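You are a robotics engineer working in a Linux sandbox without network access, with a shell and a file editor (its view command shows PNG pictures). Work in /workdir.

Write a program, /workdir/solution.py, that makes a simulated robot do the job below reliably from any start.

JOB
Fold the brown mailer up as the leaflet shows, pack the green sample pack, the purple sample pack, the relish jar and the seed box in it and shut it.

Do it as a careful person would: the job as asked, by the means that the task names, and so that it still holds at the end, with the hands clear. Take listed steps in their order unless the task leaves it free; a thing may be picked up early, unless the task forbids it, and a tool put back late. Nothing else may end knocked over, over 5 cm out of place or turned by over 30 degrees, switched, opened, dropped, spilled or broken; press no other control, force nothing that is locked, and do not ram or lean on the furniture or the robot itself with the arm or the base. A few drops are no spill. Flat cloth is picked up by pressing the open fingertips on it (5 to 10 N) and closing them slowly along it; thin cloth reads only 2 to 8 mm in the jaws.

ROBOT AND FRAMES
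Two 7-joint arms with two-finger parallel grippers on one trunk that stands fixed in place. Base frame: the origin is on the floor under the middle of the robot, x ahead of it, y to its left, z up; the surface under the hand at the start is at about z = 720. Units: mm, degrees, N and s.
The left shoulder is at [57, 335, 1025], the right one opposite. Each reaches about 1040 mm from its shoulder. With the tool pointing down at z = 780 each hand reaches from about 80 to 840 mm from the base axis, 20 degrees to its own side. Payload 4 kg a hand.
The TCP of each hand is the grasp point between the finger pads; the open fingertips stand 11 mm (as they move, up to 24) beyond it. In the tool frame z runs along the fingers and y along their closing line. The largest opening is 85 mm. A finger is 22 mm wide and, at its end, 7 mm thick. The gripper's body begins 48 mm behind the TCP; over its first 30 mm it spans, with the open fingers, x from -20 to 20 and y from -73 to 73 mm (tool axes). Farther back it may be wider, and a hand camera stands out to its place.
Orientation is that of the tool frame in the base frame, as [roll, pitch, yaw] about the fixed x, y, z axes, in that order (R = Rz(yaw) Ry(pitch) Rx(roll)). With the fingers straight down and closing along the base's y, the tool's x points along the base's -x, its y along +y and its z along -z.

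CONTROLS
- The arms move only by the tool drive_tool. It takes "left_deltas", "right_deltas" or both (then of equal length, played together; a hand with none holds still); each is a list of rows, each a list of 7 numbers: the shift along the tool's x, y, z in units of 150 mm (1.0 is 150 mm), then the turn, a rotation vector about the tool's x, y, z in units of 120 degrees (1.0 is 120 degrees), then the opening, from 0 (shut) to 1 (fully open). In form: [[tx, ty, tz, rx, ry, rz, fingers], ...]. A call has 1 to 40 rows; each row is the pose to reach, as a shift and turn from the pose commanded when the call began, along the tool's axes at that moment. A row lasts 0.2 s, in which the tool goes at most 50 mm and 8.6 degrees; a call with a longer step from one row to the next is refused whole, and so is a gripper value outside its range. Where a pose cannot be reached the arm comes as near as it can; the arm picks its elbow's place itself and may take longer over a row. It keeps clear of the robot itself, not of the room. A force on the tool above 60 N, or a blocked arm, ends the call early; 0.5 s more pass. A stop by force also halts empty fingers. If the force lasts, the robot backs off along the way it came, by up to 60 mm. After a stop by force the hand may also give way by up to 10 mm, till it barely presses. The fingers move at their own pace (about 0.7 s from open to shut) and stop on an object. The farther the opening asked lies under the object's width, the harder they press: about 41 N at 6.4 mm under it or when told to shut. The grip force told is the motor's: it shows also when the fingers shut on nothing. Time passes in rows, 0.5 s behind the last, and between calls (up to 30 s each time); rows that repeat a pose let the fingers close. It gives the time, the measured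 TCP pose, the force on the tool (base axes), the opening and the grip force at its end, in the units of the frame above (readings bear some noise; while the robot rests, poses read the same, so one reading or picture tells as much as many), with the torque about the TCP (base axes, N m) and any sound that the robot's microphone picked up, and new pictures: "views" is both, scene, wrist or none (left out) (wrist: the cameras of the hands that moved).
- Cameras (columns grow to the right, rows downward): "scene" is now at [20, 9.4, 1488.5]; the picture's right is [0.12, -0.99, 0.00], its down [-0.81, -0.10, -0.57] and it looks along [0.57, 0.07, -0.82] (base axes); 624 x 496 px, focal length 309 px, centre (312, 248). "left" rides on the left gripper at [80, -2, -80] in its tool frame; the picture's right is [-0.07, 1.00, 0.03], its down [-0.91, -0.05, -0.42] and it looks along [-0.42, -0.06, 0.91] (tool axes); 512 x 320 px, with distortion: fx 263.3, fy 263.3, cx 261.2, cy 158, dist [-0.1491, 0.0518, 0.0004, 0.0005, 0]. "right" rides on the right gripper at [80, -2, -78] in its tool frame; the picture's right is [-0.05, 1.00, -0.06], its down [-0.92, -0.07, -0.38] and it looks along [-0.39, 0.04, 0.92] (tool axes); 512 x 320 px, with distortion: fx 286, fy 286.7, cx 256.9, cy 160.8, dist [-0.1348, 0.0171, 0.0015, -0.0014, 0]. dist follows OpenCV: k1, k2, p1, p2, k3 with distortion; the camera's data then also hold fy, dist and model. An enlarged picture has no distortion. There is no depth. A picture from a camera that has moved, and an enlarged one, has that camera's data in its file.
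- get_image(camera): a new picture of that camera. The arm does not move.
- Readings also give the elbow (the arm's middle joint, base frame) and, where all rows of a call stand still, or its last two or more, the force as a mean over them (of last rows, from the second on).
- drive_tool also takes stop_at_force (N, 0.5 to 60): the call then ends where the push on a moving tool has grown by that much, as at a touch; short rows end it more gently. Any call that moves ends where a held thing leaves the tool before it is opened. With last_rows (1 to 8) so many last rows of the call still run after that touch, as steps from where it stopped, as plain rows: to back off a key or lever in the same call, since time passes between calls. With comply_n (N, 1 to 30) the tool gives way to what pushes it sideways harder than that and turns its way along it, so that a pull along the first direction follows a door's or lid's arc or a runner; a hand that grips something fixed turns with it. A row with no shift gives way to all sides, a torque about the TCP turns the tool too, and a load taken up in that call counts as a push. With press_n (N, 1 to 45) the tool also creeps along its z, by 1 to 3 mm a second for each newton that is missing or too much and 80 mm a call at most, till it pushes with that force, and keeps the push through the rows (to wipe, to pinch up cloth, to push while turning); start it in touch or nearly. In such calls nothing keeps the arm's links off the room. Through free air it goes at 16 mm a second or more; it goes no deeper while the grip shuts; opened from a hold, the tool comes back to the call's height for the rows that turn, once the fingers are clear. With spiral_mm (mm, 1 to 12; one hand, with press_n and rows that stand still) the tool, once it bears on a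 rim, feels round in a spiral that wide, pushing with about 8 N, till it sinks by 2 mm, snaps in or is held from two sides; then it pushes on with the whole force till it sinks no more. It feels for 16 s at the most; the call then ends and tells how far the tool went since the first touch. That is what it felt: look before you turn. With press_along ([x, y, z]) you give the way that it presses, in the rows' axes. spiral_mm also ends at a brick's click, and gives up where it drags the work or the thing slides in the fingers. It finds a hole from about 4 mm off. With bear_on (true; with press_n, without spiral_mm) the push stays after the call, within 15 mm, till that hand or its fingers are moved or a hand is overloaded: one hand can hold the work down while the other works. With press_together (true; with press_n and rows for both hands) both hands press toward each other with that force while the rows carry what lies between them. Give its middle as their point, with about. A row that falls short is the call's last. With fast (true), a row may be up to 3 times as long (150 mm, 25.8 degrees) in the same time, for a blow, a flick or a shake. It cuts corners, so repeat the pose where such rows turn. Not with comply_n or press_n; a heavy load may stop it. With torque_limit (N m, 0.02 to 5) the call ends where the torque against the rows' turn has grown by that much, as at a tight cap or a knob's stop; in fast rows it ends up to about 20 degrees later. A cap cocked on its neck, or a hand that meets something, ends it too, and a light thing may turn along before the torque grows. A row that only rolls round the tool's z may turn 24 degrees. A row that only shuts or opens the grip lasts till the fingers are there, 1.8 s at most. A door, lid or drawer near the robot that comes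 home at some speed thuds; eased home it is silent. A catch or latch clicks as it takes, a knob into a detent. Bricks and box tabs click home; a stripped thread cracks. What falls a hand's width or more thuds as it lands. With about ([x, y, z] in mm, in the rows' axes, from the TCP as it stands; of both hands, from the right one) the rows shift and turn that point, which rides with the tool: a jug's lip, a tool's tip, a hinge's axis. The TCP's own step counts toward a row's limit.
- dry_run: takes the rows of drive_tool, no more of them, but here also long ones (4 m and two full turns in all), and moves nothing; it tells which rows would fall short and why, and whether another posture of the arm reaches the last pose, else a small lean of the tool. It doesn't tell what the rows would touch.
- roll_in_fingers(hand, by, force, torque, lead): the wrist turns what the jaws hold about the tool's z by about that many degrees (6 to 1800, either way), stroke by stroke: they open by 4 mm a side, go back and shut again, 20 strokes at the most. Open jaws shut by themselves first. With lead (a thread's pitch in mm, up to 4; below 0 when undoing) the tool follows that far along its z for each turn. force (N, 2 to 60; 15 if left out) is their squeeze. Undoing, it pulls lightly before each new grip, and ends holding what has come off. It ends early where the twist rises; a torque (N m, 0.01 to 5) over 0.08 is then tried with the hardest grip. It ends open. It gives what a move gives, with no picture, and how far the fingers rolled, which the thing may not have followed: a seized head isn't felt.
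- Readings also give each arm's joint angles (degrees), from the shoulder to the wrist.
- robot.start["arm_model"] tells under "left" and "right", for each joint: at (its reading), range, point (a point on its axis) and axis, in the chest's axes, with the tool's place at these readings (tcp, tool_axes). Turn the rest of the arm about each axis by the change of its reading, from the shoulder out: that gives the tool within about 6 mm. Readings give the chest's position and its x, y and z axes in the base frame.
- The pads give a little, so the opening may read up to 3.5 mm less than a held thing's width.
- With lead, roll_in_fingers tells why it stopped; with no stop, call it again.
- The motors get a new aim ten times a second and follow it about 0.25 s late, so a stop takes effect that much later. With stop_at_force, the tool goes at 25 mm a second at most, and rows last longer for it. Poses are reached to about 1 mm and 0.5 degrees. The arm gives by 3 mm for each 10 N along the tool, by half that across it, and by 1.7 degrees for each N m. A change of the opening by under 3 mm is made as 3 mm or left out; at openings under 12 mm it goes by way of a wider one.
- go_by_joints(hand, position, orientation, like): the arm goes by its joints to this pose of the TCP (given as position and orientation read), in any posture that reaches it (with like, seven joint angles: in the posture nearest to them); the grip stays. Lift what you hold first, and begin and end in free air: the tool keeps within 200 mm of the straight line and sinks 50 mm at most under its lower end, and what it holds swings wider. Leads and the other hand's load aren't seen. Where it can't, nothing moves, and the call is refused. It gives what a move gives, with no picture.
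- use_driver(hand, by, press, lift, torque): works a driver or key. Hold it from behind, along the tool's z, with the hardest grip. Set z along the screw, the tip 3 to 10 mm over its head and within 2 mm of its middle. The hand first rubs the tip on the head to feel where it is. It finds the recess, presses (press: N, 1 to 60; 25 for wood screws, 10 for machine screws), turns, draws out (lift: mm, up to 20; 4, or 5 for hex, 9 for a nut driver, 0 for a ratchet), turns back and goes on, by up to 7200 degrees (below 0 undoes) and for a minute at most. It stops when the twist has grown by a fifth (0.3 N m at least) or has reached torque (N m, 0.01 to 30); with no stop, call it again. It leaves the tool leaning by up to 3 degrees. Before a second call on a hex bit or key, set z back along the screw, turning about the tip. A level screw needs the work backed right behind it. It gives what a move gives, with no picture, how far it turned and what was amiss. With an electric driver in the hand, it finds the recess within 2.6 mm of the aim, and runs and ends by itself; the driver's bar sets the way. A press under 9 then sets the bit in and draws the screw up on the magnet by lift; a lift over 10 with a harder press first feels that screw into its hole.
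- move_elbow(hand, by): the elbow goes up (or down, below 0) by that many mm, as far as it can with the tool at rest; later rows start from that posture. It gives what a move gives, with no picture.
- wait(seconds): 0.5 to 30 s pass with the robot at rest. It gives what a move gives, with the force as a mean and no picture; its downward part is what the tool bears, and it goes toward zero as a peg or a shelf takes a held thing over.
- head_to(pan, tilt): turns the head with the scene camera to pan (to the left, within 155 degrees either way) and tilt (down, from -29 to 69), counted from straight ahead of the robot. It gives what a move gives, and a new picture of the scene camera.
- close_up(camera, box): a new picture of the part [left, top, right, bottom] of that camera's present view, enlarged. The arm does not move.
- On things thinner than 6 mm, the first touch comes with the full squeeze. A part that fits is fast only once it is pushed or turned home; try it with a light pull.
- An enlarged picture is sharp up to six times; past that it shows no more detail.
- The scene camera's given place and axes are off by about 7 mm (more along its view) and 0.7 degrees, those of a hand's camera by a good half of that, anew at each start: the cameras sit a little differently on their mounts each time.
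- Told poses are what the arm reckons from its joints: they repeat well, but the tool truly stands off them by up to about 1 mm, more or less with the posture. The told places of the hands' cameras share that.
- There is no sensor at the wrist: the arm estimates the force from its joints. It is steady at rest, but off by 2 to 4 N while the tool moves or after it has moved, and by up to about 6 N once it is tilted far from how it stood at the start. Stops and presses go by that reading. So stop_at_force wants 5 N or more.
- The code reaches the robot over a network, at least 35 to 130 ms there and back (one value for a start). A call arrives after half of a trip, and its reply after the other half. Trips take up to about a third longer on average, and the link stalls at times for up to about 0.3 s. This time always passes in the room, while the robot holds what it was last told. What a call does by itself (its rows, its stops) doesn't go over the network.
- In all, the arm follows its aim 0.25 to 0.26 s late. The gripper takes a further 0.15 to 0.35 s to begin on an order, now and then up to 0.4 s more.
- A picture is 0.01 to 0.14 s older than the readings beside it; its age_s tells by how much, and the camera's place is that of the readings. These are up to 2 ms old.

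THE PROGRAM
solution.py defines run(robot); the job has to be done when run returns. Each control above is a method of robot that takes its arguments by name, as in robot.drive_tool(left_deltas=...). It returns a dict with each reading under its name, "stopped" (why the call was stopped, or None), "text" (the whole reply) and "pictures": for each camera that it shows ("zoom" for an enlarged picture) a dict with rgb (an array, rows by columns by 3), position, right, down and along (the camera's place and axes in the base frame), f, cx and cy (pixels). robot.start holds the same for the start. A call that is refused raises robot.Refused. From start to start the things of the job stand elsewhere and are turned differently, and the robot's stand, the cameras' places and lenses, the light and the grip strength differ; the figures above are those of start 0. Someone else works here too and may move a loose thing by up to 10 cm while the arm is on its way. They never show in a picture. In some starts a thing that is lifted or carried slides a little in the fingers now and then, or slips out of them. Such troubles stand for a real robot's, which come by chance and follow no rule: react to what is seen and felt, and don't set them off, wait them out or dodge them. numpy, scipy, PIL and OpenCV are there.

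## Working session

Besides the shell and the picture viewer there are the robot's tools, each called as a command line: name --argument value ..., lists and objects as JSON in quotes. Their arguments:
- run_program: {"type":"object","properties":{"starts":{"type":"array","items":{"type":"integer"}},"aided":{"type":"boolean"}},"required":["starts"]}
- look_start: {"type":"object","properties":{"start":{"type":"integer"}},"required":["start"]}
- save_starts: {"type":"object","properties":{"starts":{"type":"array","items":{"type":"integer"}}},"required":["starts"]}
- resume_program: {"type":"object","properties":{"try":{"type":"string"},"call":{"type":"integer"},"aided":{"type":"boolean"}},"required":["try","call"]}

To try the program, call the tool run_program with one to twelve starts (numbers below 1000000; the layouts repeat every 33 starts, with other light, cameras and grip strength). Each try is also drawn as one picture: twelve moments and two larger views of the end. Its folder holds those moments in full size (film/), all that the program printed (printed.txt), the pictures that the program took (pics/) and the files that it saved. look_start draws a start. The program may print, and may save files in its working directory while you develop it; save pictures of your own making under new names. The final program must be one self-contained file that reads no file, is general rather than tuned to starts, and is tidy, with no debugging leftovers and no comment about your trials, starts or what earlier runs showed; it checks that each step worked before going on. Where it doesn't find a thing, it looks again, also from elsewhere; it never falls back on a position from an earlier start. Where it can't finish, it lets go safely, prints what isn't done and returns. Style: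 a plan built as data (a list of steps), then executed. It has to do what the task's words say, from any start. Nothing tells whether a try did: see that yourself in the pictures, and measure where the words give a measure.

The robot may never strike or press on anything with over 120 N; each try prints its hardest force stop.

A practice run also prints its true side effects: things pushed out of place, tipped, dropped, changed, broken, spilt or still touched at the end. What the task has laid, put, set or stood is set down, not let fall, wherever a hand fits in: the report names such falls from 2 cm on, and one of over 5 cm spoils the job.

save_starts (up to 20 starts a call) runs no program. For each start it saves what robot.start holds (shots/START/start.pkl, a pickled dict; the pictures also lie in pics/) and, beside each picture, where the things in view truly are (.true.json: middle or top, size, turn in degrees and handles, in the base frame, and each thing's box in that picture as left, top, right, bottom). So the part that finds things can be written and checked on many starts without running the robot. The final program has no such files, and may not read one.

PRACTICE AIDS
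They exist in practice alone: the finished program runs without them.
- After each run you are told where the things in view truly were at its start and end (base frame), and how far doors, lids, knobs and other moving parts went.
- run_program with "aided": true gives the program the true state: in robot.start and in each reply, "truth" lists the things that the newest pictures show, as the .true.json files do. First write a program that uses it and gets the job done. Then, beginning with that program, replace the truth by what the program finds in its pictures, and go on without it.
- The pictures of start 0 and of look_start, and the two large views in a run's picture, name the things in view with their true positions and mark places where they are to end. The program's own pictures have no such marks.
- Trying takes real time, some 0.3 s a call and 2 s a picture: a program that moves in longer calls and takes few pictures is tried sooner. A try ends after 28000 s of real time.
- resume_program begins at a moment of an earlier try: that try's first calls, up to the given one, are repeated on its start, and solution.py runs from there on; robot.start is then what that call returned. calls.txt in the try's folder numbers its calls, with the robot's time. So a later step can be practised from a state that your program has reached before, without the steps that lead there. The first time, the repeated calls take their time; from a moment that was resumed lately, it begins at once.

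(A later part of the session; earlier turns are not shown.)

```bash
cd /workdir && wc -l src/* dev/hooks.py && cat src/1_rig.py
```

```text
  264 src/1_rig.py
  103 src/2_model.py
  259 src/3_see.py
  184 src/4_job.py
  354 src/5_fold.py
  185 src/6_goods.py
  134 src/7_plan.py
   78 dev/hooks.py
 1561 total
"""Folds a mailer up from its flat blank, packs four goods in it and shuts it.

Card springs back, so each fold is taken well past its angle and held there while the other hand keeps the mailer
in place. After every step both hands leave the view, and a model of the mailer or of the goods is fitted to a new
picture to check the step. The plan is the list of steps at the end of this file. Units: mm, degrees, N and s.
"""
import contextlib
import itertools
import math
import re
from collections import namedtuple

import cv2
import numpy as np
from scipy.spatial import cKDTree
from scipy.spatial.transform import Rotation

# ---------------------------------------------------------------------------------------------------- geometry

X, Y, Z = np.eye(3)


def cos(degrees):
    return math.cos(math.radians(degrees))


def sin(degrees):
    return math.sin(math.radians(degrees))


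def tan(degrees):
    return math.tan(math.radians(degrees))


def wrap(degrees, period=360):
    return (degrees + period / 2) % period - period / 2


def bearing(v):
    return math.degrees(math.atan2(v[1], v[0]))


def unit(v):
    return np.asarray(v, float) / np.linalg.norm(v)


def rotation(vector):
    return cv2.Rodrigues(np.radians(np.asarray(vector, float)))[0]


def frame(origin, axes=np.eye(3)):
    T = np.eye(4)
    T[:3, :3], T[:3, 3] = axes, origin
    return T


def place(point, yaw):
    return frame(point, rotation(yaw * Z))


def yaw_of(T):
    return bearing(T[:3, 0])


def apply(T, points):
    return np.asarray(points, float) @ T[:3, :3].T + T[:3, 3]


def within(T, points):
    """The points as seen from the frame T."""
    return apply(np.linalg.inv(T), points)


def turn_between(A, B):
    return Rotation.from_matrix(A[:3, :3].T @ B[:3, :3]).as_rotvec(degrees=True)


def blend(A, B, share):
    return frame(A[:3, 3] + share * (B - A)[:3, 3], A[:3, :3] @ rotation(share * turn_between(A, B)))


# ---------------------------------------------------------------------------------------------------- the arms

HANDS = ("left", "right")
SIDE = {"left": -1, "right": 1}
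OTHER = {"left": "right", "right": "left"}
SHOULDER = {hand: np.array([57.0, -335 * side, 1025]) for hand, side in SIDE.items()}
FULL_OPENING, WRIST_BEHIND_TCP = 85.0, 310.0
FINGER_HALF_WIDTH, FINGER_THICKNESS = 11.0, 6.5
HANGING = np.diag([1.0, -1.0, -1.0])


def tip_reach(opening):
    """How far the fingertips stand beyond the TCP at this opening."""
    return math.sqrt(57.0 ** 2 - (opening / 2 - 6.2) ** 2) - 33.0


def tool_pose(tip, along, camera_side, opening):
    """The pose with the fingertips at tip, the fingers pointing along and the hand's camera toward camera_side."""
    x = unit(camera_side - along * np.dot(camera_side, along))
    return frame(tip - along * tip_reach(opening), np.column_stack([x, np.cross(along, x), along]))


def swing_to(along):
    """The rotation vector that tips a hanging tool into this direction."""
    axis = np.array([along[1], -along[0], 0.0])
    size = np.linalg.norm(axis)
    return axis / max(size, 1e-9) * math.degrees(math.atan2(size, -along[2]))


def middle_heading(hand, point):
    """Where the hand's camera faces when the wrist's roll is in the middle of its range."""
    return bearing(point - SHOULDER[hand]) + 25 * SIDE[hand]


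def posture(hand, T):
    """A pose as position, swing and heading; the heading is counted within the range of that hand's wrist."""
    swing, middle = swing_to(T[:3, 2]), middle_heading(hand, T[:3, 3])
    return np.r_[T[:3, 3], swing[:2], middle + wrap(bearing(rotation(-swing) @ T[:3, 0]) - middle)]


def from_posture(p):
    return frame(p[:3], rotation([p[3], p[4], 0]) @ rotation(p[5] * Z) @ HANGING)


def leaning(tip, heading, lean, opening, tilt=0):
    """The pose whose camera faces heading; the hand leans toward its camera, and tilts along its closing line."""
    axes = rotation(heading * Z) @ rotation(tilt * X) @ rotation(lean * Y) @ HANGING
    return frame(tip - axes[:, 2] * tip_reach(opening), axes)


HOME = {hand: from_posture([400, -330 * side, 1090, 0, 0, 110 * side]) for hand, side in SIDE.items()}
HOME_JOINTS = [-45, 30, -70, 100, 30, 85, 65]


def ease(hand, T):
    """The margin, in about mm, by which the arm holds this pose while the other hand is at home."""
    wrist, outward = apply(T, -WRIST_BEHIND_TCP * Z), unit((T[:3, 3] - SHOULDER[hand]) * [1, 1, 0])
    stretch = np.linalg.norm(wrist - SHOULDER[hand])
    roll = posture(hand, T)[5] - middle_heading(hand, T[:3, 3])
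    return min(712 - stretch, stretch - 280, 3 * (145 - abs(roll)), 400 * (T[:3, 2] @ outward + sin(20)),
               np.linalg.norm((wrist - HOME[OTHER[hand]][:3, 3])[:2]) - 190)


class Trouble(Exception):
    """Something did not go as planned."""


class Rig:
    """The robot, driven through absolute tool poses."""

    def __init__(self, robot):
        self.robot, self.reading, self.clicks = robot, robot.start, 0
        self.aim = {hand: self.pose(hand) for hand in HANDS}
        self.jaws = {hand: self.opening(hand) for hand in HANDS}

    def pose(self, hand):
        axes = Rotation.from_euler("xyz", self.reading[hand + "_orientation"], degrees=True).as_matrix()
        return frame(self.reading[hand + "_position"], axes)

    def opening(self, hand):
        return self.reading[hand + "_opening"]

    def squeeze(self, hand):
        return self.reading[hand + "_finger_force"]

    def tip(self, hand):
        return apply(self.pose(hand), Z * tip_reach(self.opening(hand)))

    def call(self, control, **arguments):
        try:
            reply = getattr(self.robot, control)(**arguments)
        except self.robot.Refused as refusal:
            raise Trouble(f"{control} was refused: {refusal}")
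        self.reading = {**self.reading, **reply}
        self.clicks += sum(line.count("click") for line in reply["text"].splitlines() if line.startswith("heard"))
        return reply

    def wait(self, seconds):
        self.call("wait", seconds=seconds)

    def row(self, hand, pose, opening):
        return [*map(float, within(self.aim[hand], pose[:3, 3]) / 150),
                *map(float, turn_between(self.aim[hand], pose) / 120), float(np.clip(opening / FULL_OPENING, 0, 1))]

    def split(self, paths, step, spin):
        """Cuts the hands' paths into equally many rows, none longer than step and spin."""
        rows = {hand: [(self.aim[hand], self.jaws[hand])] for hand in paths}
        for i in range(max(map(len, paths.values()))):
            legs = {}
            for hand, path in paths.items():
                station = path[min(i, len(path) - 1)]
                legs[hand] = rows[hand][-1] + (station if isinstance(station, tuple) else (station, rows[hand][-1][1]))
            length = max(max(np.linalg.norm((B - A)[:3, 3]) / step, np.linalg.norm(turn_between(A, B)) / spin)
                         for A, _, B, _ in legs.values())
            shares = np.linspace(0, 1, max(1, math.ceil(length - 1e-6)) + 1)[1:]
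            for hand, (A, a, B, b) in legs.items():
                rows[hand] += [(blend(A, B, s), a + (b - a) * s) for s in shares]
        return {hand: r[1:] for hand, r in rows.items()}

    def drive(self, paths, step=40.0, spin=8.0, touch=None, carrying=False):
        """Leads each hand through its stations, in step with the other. Tells whether a touch ended the move.

        A station is a pose, or a pose with the opening to have there. step and spin are per row.
        """
        rows, options = self.split(paths, step, spin), {"stop_at_force": touch} if touch else {}
        first, total = 0, len(next(iter(rows.values())))
        while first < total:
            part = {hand: r[first:first + 40] for hand, r in rows.items()}
            reply = self.call("drive_tool", **{hand + "_deltas": [self.row(hand, *station) for station in p]
                                               for hand, p in part.items()}, **options)
            stopped = reply["stopped"] or ("a pose was out of reach" if "out of reach" in reply["text"] else None)
            for hand, p in part.items():
                self.aim[hand], self.jaws[hand] = p[-1]
            if not stopped:
                first += 40
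                continue
            self.aim.update({hand: self.pose(hand) for hand in (HANDS if "measured" in stopped else part)})
            if touch and "as much as was asked" in stopped:
                return True
            if carrying or "left the tool" not in stopped:
                raise Trouble(stopped)
            # Card that slides off an empty finger is told like a lost load, so the move goes on from that row.
            row = re.search(r"row (\d+)", stopped)
            first = min(first + (int(row.group(1)) - 1 if row else 39), total - 1)
        return False

    def travel(self, goals, opening=None, step=44.0, carrying=False):
        """Moves through free air along lists of poses; each wrist rolls the way round that its joint allows."""
        if opening is not None:
            self.jaws.update(dict.fromkeys(goals, opening))
        paths = {hand: [posture(hand, self.aim[hand])] for hand in goals}
        for i in range(max(map(len, goals.values()))):
            legs = {hand: (paths[hand][-1], posture(hand, g[min(i, len(g) - 1)])) for hand, g in goals.items()}
            length = max(max(np.linalg.norm((b - a)[:3]) / step, np.linalg.norm((b - a)[3:]) / 8.2)
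                         for a, b in legs.values())
            for hand, (a, b) in legs.items():
                paths[hand] += list(np.linspace(a, b, max(1, math.ceil(length)) + 1)[1:])
        self.drive({hand: [from_posture(p) for p in path[1:]] for hand, path in paths.items()}, 49, 8.5,
                   carrying=carrying)

    def set_jaws(self, hand, opening):
        self.drive({hand: [(self.aim[hand], opening)]})

    def reset_arm(self, hand):
        """Brings an arm that is high over the table home by its joints, with its elbow up."""
        orientation = Rotation.from_matrix(HOME[hand][:3, :3]).as_euler("xyz", degrees=True)
        for detour in (70 * Z, 120 * X, 100 * SIDE[hand] * Y, None):
            try:
                self.call("go_by_joints", hand=hand, position=HOME[hand][:3, 3].tolist(),
                          orientation=orientation.tolist(), like=HOME_JOINTS)
                break
            except Trouble:
                self.travel({hand: [HOME[hand] if detour is None else frame(detour) @ HOME[hand]]})
        self.aim[hand] = HOME[hand]

    def go_home(self):
        away = [hand for hand in HANDS if self.aim[hand] is not HOME[hand]]
        if away:
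            self.travel({hand: [HOME[hand]] for hand in away})
        for hand in away:
            self.reset_arm(hand)
```

```bash
cd /workdir && cat src/2_model.py src/4_job.py
```

```text
# ---------------------------------------------------------------------------------------------------- the things

CARD = 3.0
Panel = namedtuple("Panel", "parent hinge outward outline cut")


def both_sides(half):
    return half + [(-x, y) for x, y in reversed(half)]


def make_panels():
    """The flat blank in the mailer's frame: the origin is under the middle of the base, and y runs toward the lid.

    A panel extends outward from its hinge on its parent. cut is the edge that faces up when the panel stands.
    """
    ear = [(96.5, 59.5), (143, 59.5), (146.5, 63), (146.5, 96), (123, 110), (96.5, 111.5)]
    wing = [(87.5, 117), (100, 121), (112, 130.5), (124, 144.5), (135, 162), (135, 199), (87.5, 216.5)]
    tuck = [(82.5, 224.2), (82.5, 255.5), (80, 265.5), (72.5, 273), (62.5, 275.5)]
    panels = {
        "base": Panel(None, (0, 0), (0, 1), both_sides([(98, -56.5), (98, 56.5)]), []),
        "front wall": Panel("base", (0, -56.5), (0, -1), both_sides([(96.5, -114), (96.5, -56.5)]),
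                            both_sides([(96.5, -114)])),
        "back wall": Panel("base", (0, 56.5), (0, 1), both_sides([(96.5, 56.5), (96.5, 114.5)]), []),
        "lid": Panel("back wall", (0, 114.5), (0, 1), both_sides([(87.5, 114.5), (87.5, 224.2)]), []),
        "tuck flap": Panel("lid", (0, 224.2), (0, 1), both_sides(tuck), both_sides(tuck[-1:])),
    }
    for hand, side in SIDE.items():
        for name, parent, hinge, outline, cut_corners in (
                ("front ear", "front wall", 95, [(x, -y) for x, y in ear], 3),
                ("back ear", "back wall", 95, ear, 3),
                ("lid wing", "lid", 87, wing, 2),
                ("outer wall", "base", 98.2, [(98.2, -58), (156.3, -58), (156.3, 58), (98.2, 58)], 0),
                ("wall top", hand + " outer wall", 156.3, [(156.3, -54), (163.1, -54), (163.1, 54), (156.3, 54)], 0),
                ("inner wall", hand + " wall top", 163.1, [(163.1, -54), (217.5, -51), (217.5, 51), (163.1, 54)], 0)):
            outline = [(side * x, y) for x, y in outline]
            panels[f"{hand} {name}"] = Panel(parent, (side * hinge, 0), (side, 0), outline, outline[::-1][:cut_corners])
    return panels


PANELS = make_panels()
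FLAT = dict.fromkeys(PANELS, 0.0)
SLABS = {name: np.array([(x, y, z) for x, y in panel.outline for z in (0, CARD)]) for name, panel in PANELS.items()}
MIDDLE = np.array([0, 45.0, 0])


def panel_frames(M, angles):
    """For each panel, the motion from its place in the flat blank to where these angles put it in a mailer at M."""
    frames = {"base": M}
    for name, panel in PANELS.items():
        if panel.parent:
            pivot = np.array([*panel.hinge, CARD / 2])
            axes = rotation(np.array([panel.outward[1], -panel.outward[0], 0]) * angles[name])
            frames[name] = frames[panel.parent] @ frame(pivot - axes @ pivot, axes)
    return frames


def mailer_solids(M, angles, names=PANELS):
    """The mailer as convex solids, each given by its corners."""
    frames = panel_frames(M, angles)
    return [apply(frames[name], SLABS[name]) for name in names]


def block(width, length, height):
    return np.array([(x * width / 2, y * length / 2, z) for x in (-1, 1) for y in (-1, 1) for z in (0, height)])


def rings(levels, y=0.0):
    return np.array([(radius * cos(a), y + radius * sin(a), z) for radius, z in levels for a in range(0, 360, 15)])


def purple(view):
    """Dark, but neither brown like shaded card nor green."""
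    return np.minimum(np.minimum((view.dark - 0.55) / 0.25, 0.7) - 9 * view.yellow, (0.15 - view.green) / 0.1)


# A kind's shape is what shows its colour, in units of its width and height, with x across the width. length is
# in widths, or None for a round thing. The sizes are rough ones that the pictures refine.
Kind = namedtuple("Kind", "shape width length height colour")
PACK = [block(1, 2, 0.55), block(1, 0.36, 1)] + [
    rings([(0.44 * cos(a), 0.52 + 0.46 * sin(a)) for a in range(0, 90, 20)], y) for y in (-0.47, 0.47)]
GOODS = {
    "green sample pack": Kind(PACK, 36, 2, 33.5, lambda v: (v.green - 0.2) / 0.12),
    "purple sample pack": Kind(PACK, 36, 2, 33.5, purple),
    "relish jar": Kind([rings([(0.5, 0.76), (0.5, 1)])], 47.5, None, 34, lambda v: (v.gold - 0.42) / 0.15),
    "seed box": Kind([block(1, 1.55, 1)], 40, 1.55, 18, lambda v: (v.yellow - 0.55) / 0.2),
}


class Thing(namedtuple("Thing", "name point yaw width height match")):
    """One of the goods as it was seen: point is the middle of its foot, match how well the picture showed it."""

    @property
    def length(self):
        return self.width * (GOODS[self.name].length or 1)

    def solids(self):
        T = place(self.point, self.yaw)
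        return [apply(T, solid * [self.width, self.width, self.height]) for solid in GOODS[self.name].shape]

    def bulk(self):
        return apply(place(self.point, self.yaw), block(self.width, self.length, self.height))


# ---------------------------------------------------------------------------------------------------- looking

ROUGH_TABLE = 720.0
HEAD_TILT = 52
MAILER_ZONE = np.array([(x, y, 0) for x in (-265, 265) for y in (-150, 305)])
HANDY_SPOT, NEAR_X = np.array([505.0, -20]), 425.0
GOOD_MATCH = 0.42


class Job:
    """What is known of the work: the mailer's frame M and its panels' angles, the goods and the table."""

    def __init__(self, robot):
        self.rig = Rig(robot)
        self.sizes = {camera: picture["rgb"].shape[1::-1] for camera, picture in robot.start["pictures"].items()}
        self.mounts = {camera: np.zeros(6) for camera in self.sizes}
        self.M, self.angles = place((600, 0, ROUGH_TABLE), 0), dict(FLAT)
        self.things, self.locked, self.retries = {}, set(), 0
        self.whole_scene = self.map = self.work_spot = self.near_spot = self.load = None

    @property
    def table(self):
        return self.M[2, 3]

    def mailer(self, names=PANELS):
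        return mailer_solids(self.M, self.angles, names)

    def at(self, hand, tip, lean, roll, opening=0.0, push=None):
        """The tool pose with the fingertips at tip, in the mailer's frame mirrored so that +x is the hand's own side.

        lean is outward and toward the lid. roll 0 has the camera toward the lid, 90 inward and 180 to the front.
        With push, it is the fingertips' foremost corner in that direction that comes to lie at tip.
        """
        along = unit([-tan(lean[0]), -tan(lean[1]), -1])
        camera = rotation(swing_to(along)) @ [-sin(roll), cos(roll), 0]
        tip, mirror = np.array(tip, float), np.array([SIDE[hand], 1, 1])
        if push is not None:
            tip -= push * (FINGER_HALF_WIDTH * abs(push @ camera) + FINGER_THICKNESS * abs(push @ np.cross(along, camera)))
        return self.M @ tool_pose(tip * mirror, along * mirror, camera * mirror, opening)

    def view(self, camera, points=None):
        """A new picture without distortion; that of the scene camera can be enlarged to some points."""
        box = [0, 0, *self.sizes[camera]]
        if points is not None:
            pixels = np.clip(self.whole_scene.project([np.asarray(points)])[0], 0, self.sizes[camera])
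            box = [*pixels.min(axis=0), *pixels.max(axis=0)]
        reply = self.rig.call("close_up", camera=camera, box=[int(side) for side in box])
        return View(reply["pictures"]["zoom"], camera, self.mounts[camera])

    def view_around(self, point, reach):
        return self.view("scene", point + block(2 * reach[0], 2 * reach[1], 0))

    def turn_head(self, pan):
        self.rig.call("head_to", pan=pan, tilt=HEAD_TILT)
        self.whole_scene = self.view("scene")

    def seek_mailer(self):
        """Searches the table for the mailer, ahead and then to either side."""
        for pan in (0, 35, -35):
            self.turn_head(pan)
            view = self.whole_scene.balance(self.mailer())
            match, point, yaw = search(view, view.card, lambda p, yaw: mailer_solids(place(p, yaw), self.angles),
                                       (600 * cos(pan), 600 * sin(pan), self.table), (300, 420), range(0, 360, 4), 5.0)
            if match > 0.55:
                self.M = place(point, yaw)
                return
        raise Trouble("the mailer is not in sight")

    def locate(self, panels=(), more_views=()):
        """Measures where the mailer lies and the angles of some of its panels."""
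        for _ in range(3):
            views = [v.balance(self.mailer()) for v in (self.view("scene", apply(self.M, MAILER_ZONE)), *more_views)]
            M, angles = self.M, dict(self.angles)
            for _ in range(2):
                for name in panels:
                    angles[name] = panel_angle(views, M, angles, name)
                M, angles, on_edge = fit_mailer(views[:1], M, angles)
            if on_edge > 0.55:
                self.M, self.angles = M, angles
                return
            self.seek_mailer()
        raise Trouble("the mailer's shape is not the expected one")

    def look_for(self, name, view, near, reach):
        """That one of the goods if the view shows it within reach of a point, else None."""
        others = [thing for thing in self.things.values() if thing.name != name]
        screens = self.mailer(["front wall"] if self.locked else [])
        thing = find_thing(view, name, near, reach, others, screens)
        return thing if thing.match > GOOD_MATCH else None

    def lookouts(self, name):
        """Views in which to look for one of the goods, each with the part of the table that it serves."""
        if name in self.things:
            last = self.things[name]
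            view = self.view_around(last.point, (200, 200))
            yield view.balance(self.mailer() + last.solids()), last.point, (130, 130)
        middle = np.array([660, 0, self.table])
        yield self.view_around(middle, (380, 540)).balance(self.mailer()), middle, (360, 520)
        for hand, x in itertools.product(HANDS, (720, 480)):
            point = np.array([x, -SIDE[hand] * 170, self.table])
            self.rig.travel({hand: [leaning(point + 310 * Z, 0, -20, FULL_OPENING)]}, FULL_OPENING)
            view = self.view(hand)
            self.rig.go_home()
            yield view.balance(self.mailer() + [point + block(100, 100, 0)]), point + 130 * X, (150, 300)

    def find(self, name):
        for view, near, reach in self.lookouts(name):
            thing = self.look_for(name, view, near, reach)
            if thing:
                foot = self.table + CARD * self.in_box(thing.point)
                self.things[name] = thing._replace(point=np.array([*thing.point[:2], foot]))
                return self.things[name]
        raise Trouble(f"the {name} is not in sight")

    def in_box(self, point):
        return bool(np.all(np.abs(within(self.M, point)[:2]) < (92, 56)))


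def find_mailer(job):
    """Finds the blank, feels how high it lies, and sets the three cameras right by their views of it."""
    rig = job.rig
    rig.drive({hand: [frame((*T[:2, 3], HOME[hand][2, 3]), T[:3, :3])] for hand, T in rig.aim.items()})
    for hand in HANDS:
        rig.reset_arm(hand)
    job.seek_mailer()
    middle = apply(job.M, MIDDLE)
    hand = "left" if middle[1] > 0 else "right"

    def finger(height):
        return leaning(middle + height * Z, 110 * SIDE[hand], 0, 0)

    rig.travel({hand: [finger(180), finger(25)]}, 0)
    if not rig.drive({hand: [finger(-25)]}, step=2, touch=6):
        raise Trouble("the table was not felt")
    job.M[2, 3] = rig.tip(hand)[2] - CARD
    rig.drive({hand: [finger(180)]})
    views = []
    for turn in (130, -50):
        spots = {h: np.array([min(middle[0], 620), np.clip(middle[1], -140, 140) - 165 * side, job.table + 170])
                 for h, side in SIDE.items()}
        poses = {h: [leaning(p, bearing(p - SHOULDER[h]) + SIDE[h] * turn, 0, FULL_OPENING)] for h, p in spots.items()}
        if not views:
            rig.travel({hand: poses[hand]})
        rig.travel(poses, FULL_OPENING)
        views += [job.view(h) for h in HANDS]
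    rig.go_home()
    views.append(job.view_around(middle, (260, 260)))
    mounts, M, on_edge = calibrate([view.balance(job.mailer()) for view in views], job.M)
    if on_edge < 0.7:
        raise Trouble("the cameras do not agree on the blank")
    job.mounts, job.M = mounts, M


def find_goods(job):
    """Finds the goods and maps the table round them. The two yellow ones are told apart by trying either first."""
    view, near, reach = next(job.lookouts(None))
    trials, names = [], list(GOODS)
    for order in (names, names[:2] + names[:1:-1]):
        found = []
        for name in order:
            found.append(find_thing(view, name, near, reach, found))
        trials.append(found)
    best = max(trials, key=lambda found: sum(thing.match for thing in found))
    job.things = {thing.name: thing for thing in best if thing.match > GOOD_MATCH}
    known = job.mailer() + [(job.things.get(name) or job.find(name)).bulk() for name in GOODS]
    job.map = TableMap(job.view_around(near, (440, 600)).balance(job.mailer()), apply(job.M, MIDDLE), known)
    choose_work_spot(job)


def choose_work_spot(job):
    """Picks the place for folding: handy for both arms, on the table top, and with the wrists off other things."""
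    clutter = cKDTree(job.map.clutter)

    def cost(spot):
        M = place((*spot, job.table), -90)
        corners = apply(M, [(x, y, 0) for x in (-245, 245) for y in (NEAR_X - spot[0], 0)] + [(45, -95, 0)])
        middle, *wrists = clutter.query(apply(M, [MIDDLE, (-400, -70, 0), (400, -70, 0)]))[0]
        return (3 * np.maximum(0, 50 - job.map.value(job.map.room, corners)).sum() + 3 * max(0, 265 - middle)
                + np.maximum(0, 140 - np.array(wrists)).sum() + 0.3 * math.dist(spot, HANDY_SPOT))

    x, y = min((HANDY_SPOT + shift for shift in itertools.product((-20, -10, 0), range(-50, 51, 10))), key=cost)
    job.work_spot, job.near_spot = place((x, y, job.table), -90), place((NEAR_X, y, job.table), -90)
```

```bash
cd /workdir && cat src/5_fold.py
```

```text
# ---------------------------------------------------------------------------------------------------- moving the mailer

NOTCH_PAIRS = [((161.5, -73), (-102.5, 227)), ((-161.5, -73), (102.5, 227)),
               ((161.5, -73), (-161.5, 73)), ((-161.5, -73), (161.5, 73))]
MOST_SLANT = 62


def reaching(hand, tip):
    """The most upright direction of the fingers with which that hand reaches a point, and its lean."""
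    outward = unit((tip - SHOULDER[hand]) * [1, 1, 0])
    for lean in range(70):
        along = sin(lean) * outward - cos(lean) * Z
        if np.linalg.norm(tip - (WRIST_BEHIND_TCP + tip_reach(0)) * along - SHOULDER[hand]) < 712:
            break
    return along, lean


def standing(hand, point):
    """The pose with the lowest corner of the shut fingers at this point."""
    along, camera = reaching(hand, point)[0], SIDE[hand] * Y
    rise = np.abs(tool_pose(point, along, camera, 0)[2, :2]) @ (FINGER_HALF_WIDTH, FINGER_THICKNESS)
    return tool_pose(point + rise * Z, along, camera, 0)


def steering(job, swing):
    """The frames that the blank goes through as its middle slides to the work spot's and it then turns by swing."""
    start, end = apply(job.M, MIDDLE), apply(job.work_spot, MIDDLE)
    moves = [frame(p) for p in np.linspace(start, end, 6)]
    moves += [place(end, a) for a in np.linspace(0, swing, int(abs(swing) / 6) + 2)[1:]]
    return [T @ frame(-start) @ job.M for T in moves]


def steer(job):
    """One stroke toward the work spot, with a fingertip in each of two opposite notches of the flat blank."""
    rig, wanted, options = job.rig, wrap(yaw_of(job.work_spot) - yaw_of(job.M)), []
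    for pair in NOTCH_PAIRS:
        notches = dict(zip(HANDS, sorted(((*p, 0.5) for p in pair), key=lambda p: -apply(job.M, p)[1])))
        slant = bearing(apply(job.M, notches["left"]) - apply(job.M, notches["right"])) - 90
        swing = np.clip(slant + wanted, -MOST_SLANT, MOST_SLANT) - slant
        lean = max(reaching(hand, apply(job.M, p))[1] for hand, p in notches.items())
        strain = max(0, abs(slant) - MOST_SLANT) + max(0, lean - 30)
        options.append((abs(wanted - swing) + 10 * strain + lean / 10, swing, notches))
    _, swing, notches = min(options, key=lambda option: option[0])

    def fingers(*stations):
        return {hand: [standing(hand, apply(M, p) + height * Z) for M, height in stations] for hand, p in notches.items()}

    frames = steering(job, swing)
    rig.travel(fingers((job.M, 90), (job.M, 12)), 0)
    rig.drive(fingers((job.M, 5), *[(M, 0) for M in [job.M] + frames + frames[-1:]]), step=22)
    job.M = frames[-1]
    rig.drive(fingers((job.M, 90)))


def front_grip(job, hand, height, forward=0, lean=22):
    return job.at(hand, (42, -56.5 - forward, height), (lean, 0), 90, CARD)


@contextlib.contextmanager
def front_wall_held(job, hand, height=26, bear=8, lean=22):
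    """The hand grips the standing front wall and bears it down on the table; this gives the pose in which it does."""
    def grip(z, forward=0):
        return front_grip(job, hand, z, forward, lean)

    rig = job.rig
    rig.travel({hand: [grip(130, 40), grip(72, 30), grip(70, 6), grip(height, 5)]}, 26)
    rig.drive({hand: [(grip(height), 0)]})
    if not 1.2 < rig.opening(hand) < 6:
        raise Trouble("the front wall is not in the fingers")
    rig.drive({hand: [grip(height - bear)]}, step=4)
    yield rig.aim[hand]
    rig.drive({hand: [grip(height)]}, step=4)
    rig.set_jaws(hand, 26)
    rig.drive({hand: [grip(height + 3, 6), grip(70, 6), grip(72, 30), grip(130, 50)]})


def slide_to(job, spot):
    """Slides the mailer by its front wall to the near spot or the work spot."""
    with front_wall_held(job, "right", bear=0):
        job.M = getattr(job, spot).copy()
        job.rig.drive({"right": [front_grip(job, "right", 26)]}, step=10, spin=3)


# ---------------------------------------------------------------------------------------------------- folding

GIVE_PER_NEWTON = 0.65
SETTING_TIME = 7


class Press(namedtuple("Press", "point lean roll force")):
    """The left hand's fingertips holding the flat card down at a point."""

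    def over(self, job, *heights):
        return [job.at("left", (*self.point, z), self.lean, self.roll) for z in heights]

    def down(self, job):
        return job.at("left", (*self.point, CARD - self.force * GIVE_PER_NEWTON), self.lean, self.roll, push=-Z)


def pry(job, hand, hinge, outward, length, roll, press, top, holding):
    """Lifts a flat panel by pushing a fingertip against its cut edge and swinging that up about the hinge.

    press is how far the finger aims past the edge. The other hand, in the pose holding, braces against the push.
    """
    rig, other, hinge, outward = job.rig, OTHER[hand], np.array([*hinge, 0.0]), np.array([*outward, 0.0])
    press += 2 * job.retries

    def edge(angle, beyond=0, offset=0):
        tip = hinge + (length + beyond) * (cos(angle) * outward + sin(angle) * Z) + offset
        return job.at(hand, tip, (0, 0), roll, push=-outward)

    brace = frame(0.65 * press * job.M[:3, :3] @ (outward * [SIDE[hand], 1, 1])) @ holding
    rig.travel({hand: [edge(0, 10, 80 * Z), edge(0, 10, 10 * Z)]}, 0)
    rig.drive({hand: [edge(0, 7, -2.5 * Z)], other: [holding]}, step=7)
    rig.drive({hand: [edge(0, -press, -2.5 * Z)], other: [brace]}, step=4)
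    rig.drive({hand: [edge(angle, 0, -press * outward) for angle in range(0, top + 1, 3)]})
    rig.drive({hand: [edge(top - 5, 6), edge(top - 17, 21)], other: [holding]}, step=15)


def raise_front(job, top=165):
    rig, press = job.rig, Press((-15, 25), (33, 0), 180, 41)

    def under(angle, radius=45):
        inward = np.array([0, sin(angle), cos(angle)])
        tip = np.array([55, -56.5 - radius * cos(angle), CARD / 2 + radius * sin(angle)]) - CARD / 2 * inward
        return job.at("right", tip, (20, np.interp(angle, (20, 110), (0, -15))), 180, push=inward if angle > 70 else Y)

    rig.travel({"left": press.over(job, 100, 14)}, 0)
    if job.angles["front wall"] < 12:
        pry(job, "right", (45, -56.5), (0, -1), 57.5, 180, 21, 45, press.down(job))
    else:
        rig.drive({"left": [press.down(job)]}, step=7)
        rig.travel({"right": [under(45, 130)]}, 0)
    rig.travel({"right": [under(15, 72), under(6, 65)]})
    rig.drive({"right": [under(angle) for angle in np.linspace(8, top, 22)]}, step=8)
    rig.wait(SETTING_TIME)
    rig.drive({"right": [under(angle) for angle in np.linspace(top, 65, 9)] + [under(60, 100)]})
    rig.drive({"left": press.over(job, 0, 12, 40, 100)})


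def crease_tuck(job):
    """Bends the tuck flap up a little, so that a fingertip can get under the lid."""
    press = Press((-40, 135), (35, 0), 170, 39)
    job.rig.travel({"left": press.over(job, 100, 14)}, 0)
    pry(job, "right", (45, 224.2), (0, 1), 51.3, 0, 18, 54, press.down(job))
    job.rig.drive({"left": press.over(job, 0, 12, 40, 100), "right": [frame(80 * Z) @ job.rig.aim["right"]]}, step=20)


def raise_back(job, top=165):
    """Swings the lid and the back wall over from under the tuck flap, then pushes the wall itself further."""
    rig, press = job.rig, Press((145, -25), (45, 0), 170, 31)

    def behind(angle, radius, lean, x=10, proud=0.0):
        inward = np.array([0, -sin(angle), cos(angle)])
        tip = np.array([x, 56.5 + radius * cos(angle), CARD / 2 + radius * sin(angle)]) - proud * inward
        return job.at("right", tip, (15, lean), 0, push=inward if proud or angle > 75 else -Y)

    def on_wall(angle):
        return behind(angle, 45, 23, -10, CARD / 2)

    rig.travel({"left": press.over(job, 100, 14),
                "right": [job.at("right", (220, 270, 130), (15, 0), 0), behind(10, 232, 0), behind(4, 225, 0)]}, 0)
    rig.drive({"left": [press.down(job)], "right": [behind(1, 220, 0)]}, step=8)
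    rig.drive({"right": [behind(*s) for s in (
        (1, 210, 0), (8, 203, 0), (16, 198, 5), (30, 191, 10), (45, 190, 15), (60, 192, 15), (75, 194, 15),
        (90, 196, 10), (110, 198, 0), (125, 199, 0), (142, 200, 0))]}, step=14)
    rig.wait(5)
    rig.drive({"right": [behind(a, 200, lean) for a, lean in ((125, 0), (110, 0), (95, 5), (80, 15), (62, 20))]}, step=30)
    rig.travel({"right": [job.at("right", (0, 150, 40), (15, 20), 0)]})
    rig.drive({"right": [on_wall(angle) for angle in np.linspace(60, top, 15)]}, step=15)
    rig.wait(SETTING_TIME)
    rig.drive({"right": [on_wall(angle) for angle in np.linspace(top, 65, 9)]
               + [job.at("right", (20, 125, 70), (15, 15), 0), job.at("right", (250, 125, 140), (15, 5), 0)]})
    rig.drive({"left": press.over(job, 0, 12, 40, 100)})


def fold_ears(job, hand, top=168):
    """Sweeps the back ear and then the front ear of one side inward."""
    def on_ear(back, angle, radius=38):
        along, inward = np.array([cos(angle), -back * sin(angle), 0]), np.array([-sin(angle), -back * cos(angle), 0])
        lean = (42, np.interp(angle, (100, top), (-10, -27))) if back > 0 else (25, 0)
        return job.at(hand, (95, back * 58.5, 26) + radius * along - CARD / 2 * inward, lean, 180, push=inward)

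    with front_wall_held(job, OTHER[hand]):
        for end, back in (("back", 1), ("front", -1)):
            now = job.angles[f"{hand} {end} ear"]
            if now >= EAR_RANGE[0]:
                continue
            start, aside = min(now, -25), job.at(hand, (190, 0, 70), (35, 0), 180)
            job.rig.travel({hand: [aside, on_ear(back, start - 10, 100), on_ear(back, start - 28, 47)]}, 0)
            job.rig.drive({hand: [on_ear(back, angle) for angle in np.linspace(start - 10, top, 21)]}, step=10)
            job.rig.drive({hand: [on_ear(back, angle) for angle in np.linspace(top, 50, 9)] + [aside]}, step=20)


def on_side(job, hand, x, z, lean, opening=0.0):
    """A station for the fingers that work on that hand's side wall."""
    return job.at(hand, (x, -8, z), (lean, -6), 180, opening), opening


def raise_side(job, hand):
    """Pries the inner wall up, gets under it and lifts the whole side till it stands."""
    rig = job.rig
    with front_wall_held(job, OTHER[hand]) as holding:
        if job.angles[f"{hand} inner wall"] < 18:
            pry(job, hand, (163.1, -29), (1, 0), 57.4, 150, 17, 54, holding)
        rig.travel({hand: [on_side(job, hand, *s)[0] for s in ((243, 30, 10), (235, 6, 10))]}, 0)
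        rig.drive({hand: [on_side(job, hand, *s) for s in (
            (215, 12, 10), (201, 38, 10), (180, 60, 15), (156, 78, 20), (132, 89, 25), (108, 94, 30), (82, 94, 30),
            (70, 91, 30))]}, step=12)
        rig.drive({hand: [on_side(job, hand, *s) for s in ((108, 96, 30), (135, 92, 30), (195, 85, 30))]}, step=25)


def seat_back(job, hand):
    """Pushes the back wall upright by the lid's wing, so that its ear lies below the side wall's top."""
    def finger(x, y):
        return job.at(hand, (x, y, 122), (45, 0), 170)

    job.rig.travel({hand: [finger(195, 60), finger(180, 125), finger(112, 125)]}, 0)
    job.rig.drive({hand: [finger(112, 44)]}, step=12)
    job.rig.drive({hand: [finger(112, 85), finger(195, 85)]})


def roll_side(job, hand):
    """Rolls the inner wall over the ears and presses it down till its tabs click into the base."""
    rig = job.rig

    def fingers(*stations):
        return {hand: [on_side(job, hand, *s) for s in stations]}

    def astride(inner, outer):
        (x, z), (dx, dz) = np.add(inner, outer) / 2, np.subtract(outer, inner)
        return x, z, -bearing((dx, dz)), math.hypot(dx, dz)

    def scooping(inner, slope, slack=0):
        """The inner fingertip at a point, closing upward on the wall's top: that lifts the tabs over the base."""
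        across = np.array([cos(slope), sin(slope)])
        return astride(inner, inner + (np.subtract((100, 60), inner) @ across + slack) * across)

    with front_wall_held(job, OTHER[hand], lean=29) as holding:
        if not job.locked:
            foot = job.M @ frame((0, -56.5, 0))
            rig.drive({OTHER[hand]: [foot @ frame((0, 0, 0), rotation(2.5 * X)) @ np.linalg.inv(foot) @ holding]})
        seat_back(job, hand)
        rig.travel({hand: [on_side(job, hand, 200, 80, 35)[0]]})
        rig.drive(fingers((172, 52, 42), (150, 52, 45), (125, 65, 45), (103, 68, 45)), step=20)
        rig.drive(fingers((94, 63, 40), (90, 57, 35), (91, 52, 15)), step=4, spin=4)
        rig.wait(2)
        rig.drive(fingers((100, 70, 15), (170, 85, 35)), step=25)
        seat_back(job, hand)
        clicks = rig.clicks
        rig.drive(fingers((195, 110, 40), astride((131, 109), (170, 70))), step=30)
        rig.drive(fingers(astride((89, 75), (130, 30)), astride((73, 84), (113, 34)), astride((62, 86), (100, 35)),
                          astride((54, 64), (100, 35))), step=12)
        rig.drive(fingers(astride((57, 42), (100, 32)), scooping((62, 29), 0), scooping((70, 21), 14)), step=5, spin=4)
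        for inner in ((79, 23), (86, 25.5), (91, 27.5)):
            rig.drive(fingers(scooping(inner, 16)))
        rig.drive(fingers(astride((86, 30), (104, 30))), step=5, spin=4)
        rig.drive(fingers((94.8, 32, 0, 8)))
        rolled = rig.opening(hand) < 13
        if rolled:
            rig.drive(fingers((94.8, 10, 0, 8), (94.8, 10, 0, 8), (94.8, 24, 0, 8)), step=4)
        rig.set_jaws(hand, 30)
        rig.drive({hand: [job.at(hand, (95, -15, 78), (0, -6), 180)]})
        if not rolled:
            raise Trouble("the inner wall does not close on the ears")
        rig.drive(fingers((95, 72, 0)))
        if rig.opening(hand) > 1.5:
            raise Trouble("the side wall sprang open")
        rig.drive(fingers((95, 44, 0), (95, 44, 0), (95, 70, 0)), step=4)
        rig.drive({hand: [job.at(hand, (110, -25, 110), (10, -6), 180)]})
        if rig.clicks > clicks:
            job.locked.add(hand)
            job.angles.update({f"{hand} {panel}": 90.0 for panel in SIDE_PANELS})


# ---------------------------------------------------------------------------------------------------- the lid

LID_HINGE, LID_LENGTH, TUCK_LENGTH = np.array([56.5, 59.5]), 109.7, 51.3
# As the lid comes down: its angle, that of the tuck flap, and the lean of the hand that leads both.
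SHUTTING = np.array([(0, 92, 20), (15, 95, 8), (30, 98, -5), (45, 105, -18), (57, 113, -28), (68, 111, -35)])


def on_lid(lid, height, depth=0.0):
    """(y, z) of the point this far up the lid and this far in front of its middle plane."""
    return LID_HINGE + height * np.array([-sin(lid), cos(lid)]) - depth * np.array([cos(lid), sin(lid)])


def on_tuck(lid, tuck, radius):
    """(y, z) of the point on the tuck flap's outer face this far from its hinge."""
    return on_lid(lid, LID_LENGTH + radius * cos(tuck) + CARD / 2 * sin(tuck), radius * sin(tuck) - CARD / 2 * cos(tuck))


def fold_wing(job, hand, top=179):
    rig = job.rig

    def on_wing(angle, radius=40):
        along, inward = np.array([cos(angle), -sin(angle), 0]), np.array([-sin(angle), -cos(angle), 0])
        share = np.interp(angle, (40, 150), (0, 1))
        return job.at(hand, (87, 56.5, 113) + radius * along - CARD / 2 * inward, (58, -50 * share), 90 - 18 * share,
                      push=inward)

    aside = job.at(hand, (190, 20, 130), (58, 0), 90)
    with front_wall_held(job, OTHER[hand], WALL_GRIP_OVER_GOODS):
        rig.travel({hand: [aside, job.at(hand, (180, 90, 120), (58, 0), 90), on_wing(-25, 46)]}, 0)
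        rig.drive({hand: [on_wing(angle) for angle in np.linspace(-5, top, 22)]}, step=10)
        rig.wait(SETTING_TIME)
        rig.drive({hand: [on_wing(angle) for angle in np.linspace(top, 60, 8)] + [aside]}, step=15)


def fold_tuck(job, top=100):
    """Bends the tuck flap forward by pressing down on its cut edge."""
    def on_edge(tuck, rise=0):
        y, z = on_tuck(np.interp(tuck, (40, 70), (-3, -1)), tuck, TUCK_LENGTH) + (2, -2)
        return job.at("right", (25, y, z + rise), (15, 0), 180)

    now = job.angles["tuck flap"]
    job.rig.travel({"right": [job.at("right", (170, 0, 270), (20, 0), 170), on_edge(now, 30), on_edge(now, 6)]}, 0)
    job.rig.drive({"right": [on_edge(tuck) for tuck in [*np.linspace(now, top, 12), top]]}, step=10)
    job.rig.drive({"right": [on_edge(tuck) for tuck in np.linspace(top, 45, 5)] + [on_edge(45, 20)]}, step=15)


def shut_lid(job):
    """Leads the lid down with the tuck flap bent between the open fingers, while the left hand backs the box."""
    rig, now = job.rig, job.angles["lid"]

    def cage(lid, tuck, lean, slack=0, back=0):
        front, across, normal = on_tuck(lid, tuck, 38), np.array([cos(lean), -sin(lean)]), np.array([cos(lid), sin(lid)])
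        opening = (on_lid(lid, 0, -CARD / 2) - front) @ normal / (across @ normal) + slack
        return job.at("right", (10, *(front + across * opening / 2)), (0, lean), 90, opening) @ frame(-back * Z), opening

    def on_top(lid, lean, opening):
        tip = on_lid(lid, 80, -CARD / 2) + opening / 2 * np.array([-cos(lean), sin(lean)])
        return job.at("right", (10, *tip), (0, lean), 90, opening), opening

    def backing(*points):
        return [job.at("left", p, (56, 42), 15, push=-Y) for p in points]

    lean = np.interp(now, SHUTTING[:, 0], SHUTTING[:, 2])
    with front_wall_held(job, "left", WALL_GRIP_OVER_GOODS) if now < 5 else contextlib.nullcontext():
        if now < 5:
            fold_tuck(job)
        rig.travel({"right": [cage(now, 45, lean - 10, 12, back)[0] for back in (45, 25)]}, 40)
        rig.drive({"right": [cage(now, 50, lean - 8, 10), cage(now, 70, lean - 4, 5), cage(now, 92, lean)]}, 4, 3)
    rig.travel({"left": [job.at("left", (190, -80, 130), (30, 0), 90)]
                + backing((170, 100, 90), (20, 85, 35), (-5, 58.5, 30))}, 0)
    rig.drive({"right": [cage(*station) for station in SHUTTING if station[0] > min(now, 60)]}, 5, 3)
    rig.drive({"right": [on_top(76, -22, 46), on_top(84, -15, 50), on_top(94, -15, 54)]}, 3, 3)
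    rig.wait(10)
    job.angles.update({"lid": 90.0, "tuck flap": 90.0})
    rig.travel({"left": backing((20, 85, 35), (170, 100, 110))})
    rig.drive({"right": [on_top(84, -15, 54), on_top(65, -15, 62)]}, step=5)
    rig.drive({"right": [frame(70 * Z) @ rig.aim["right"]]})
```

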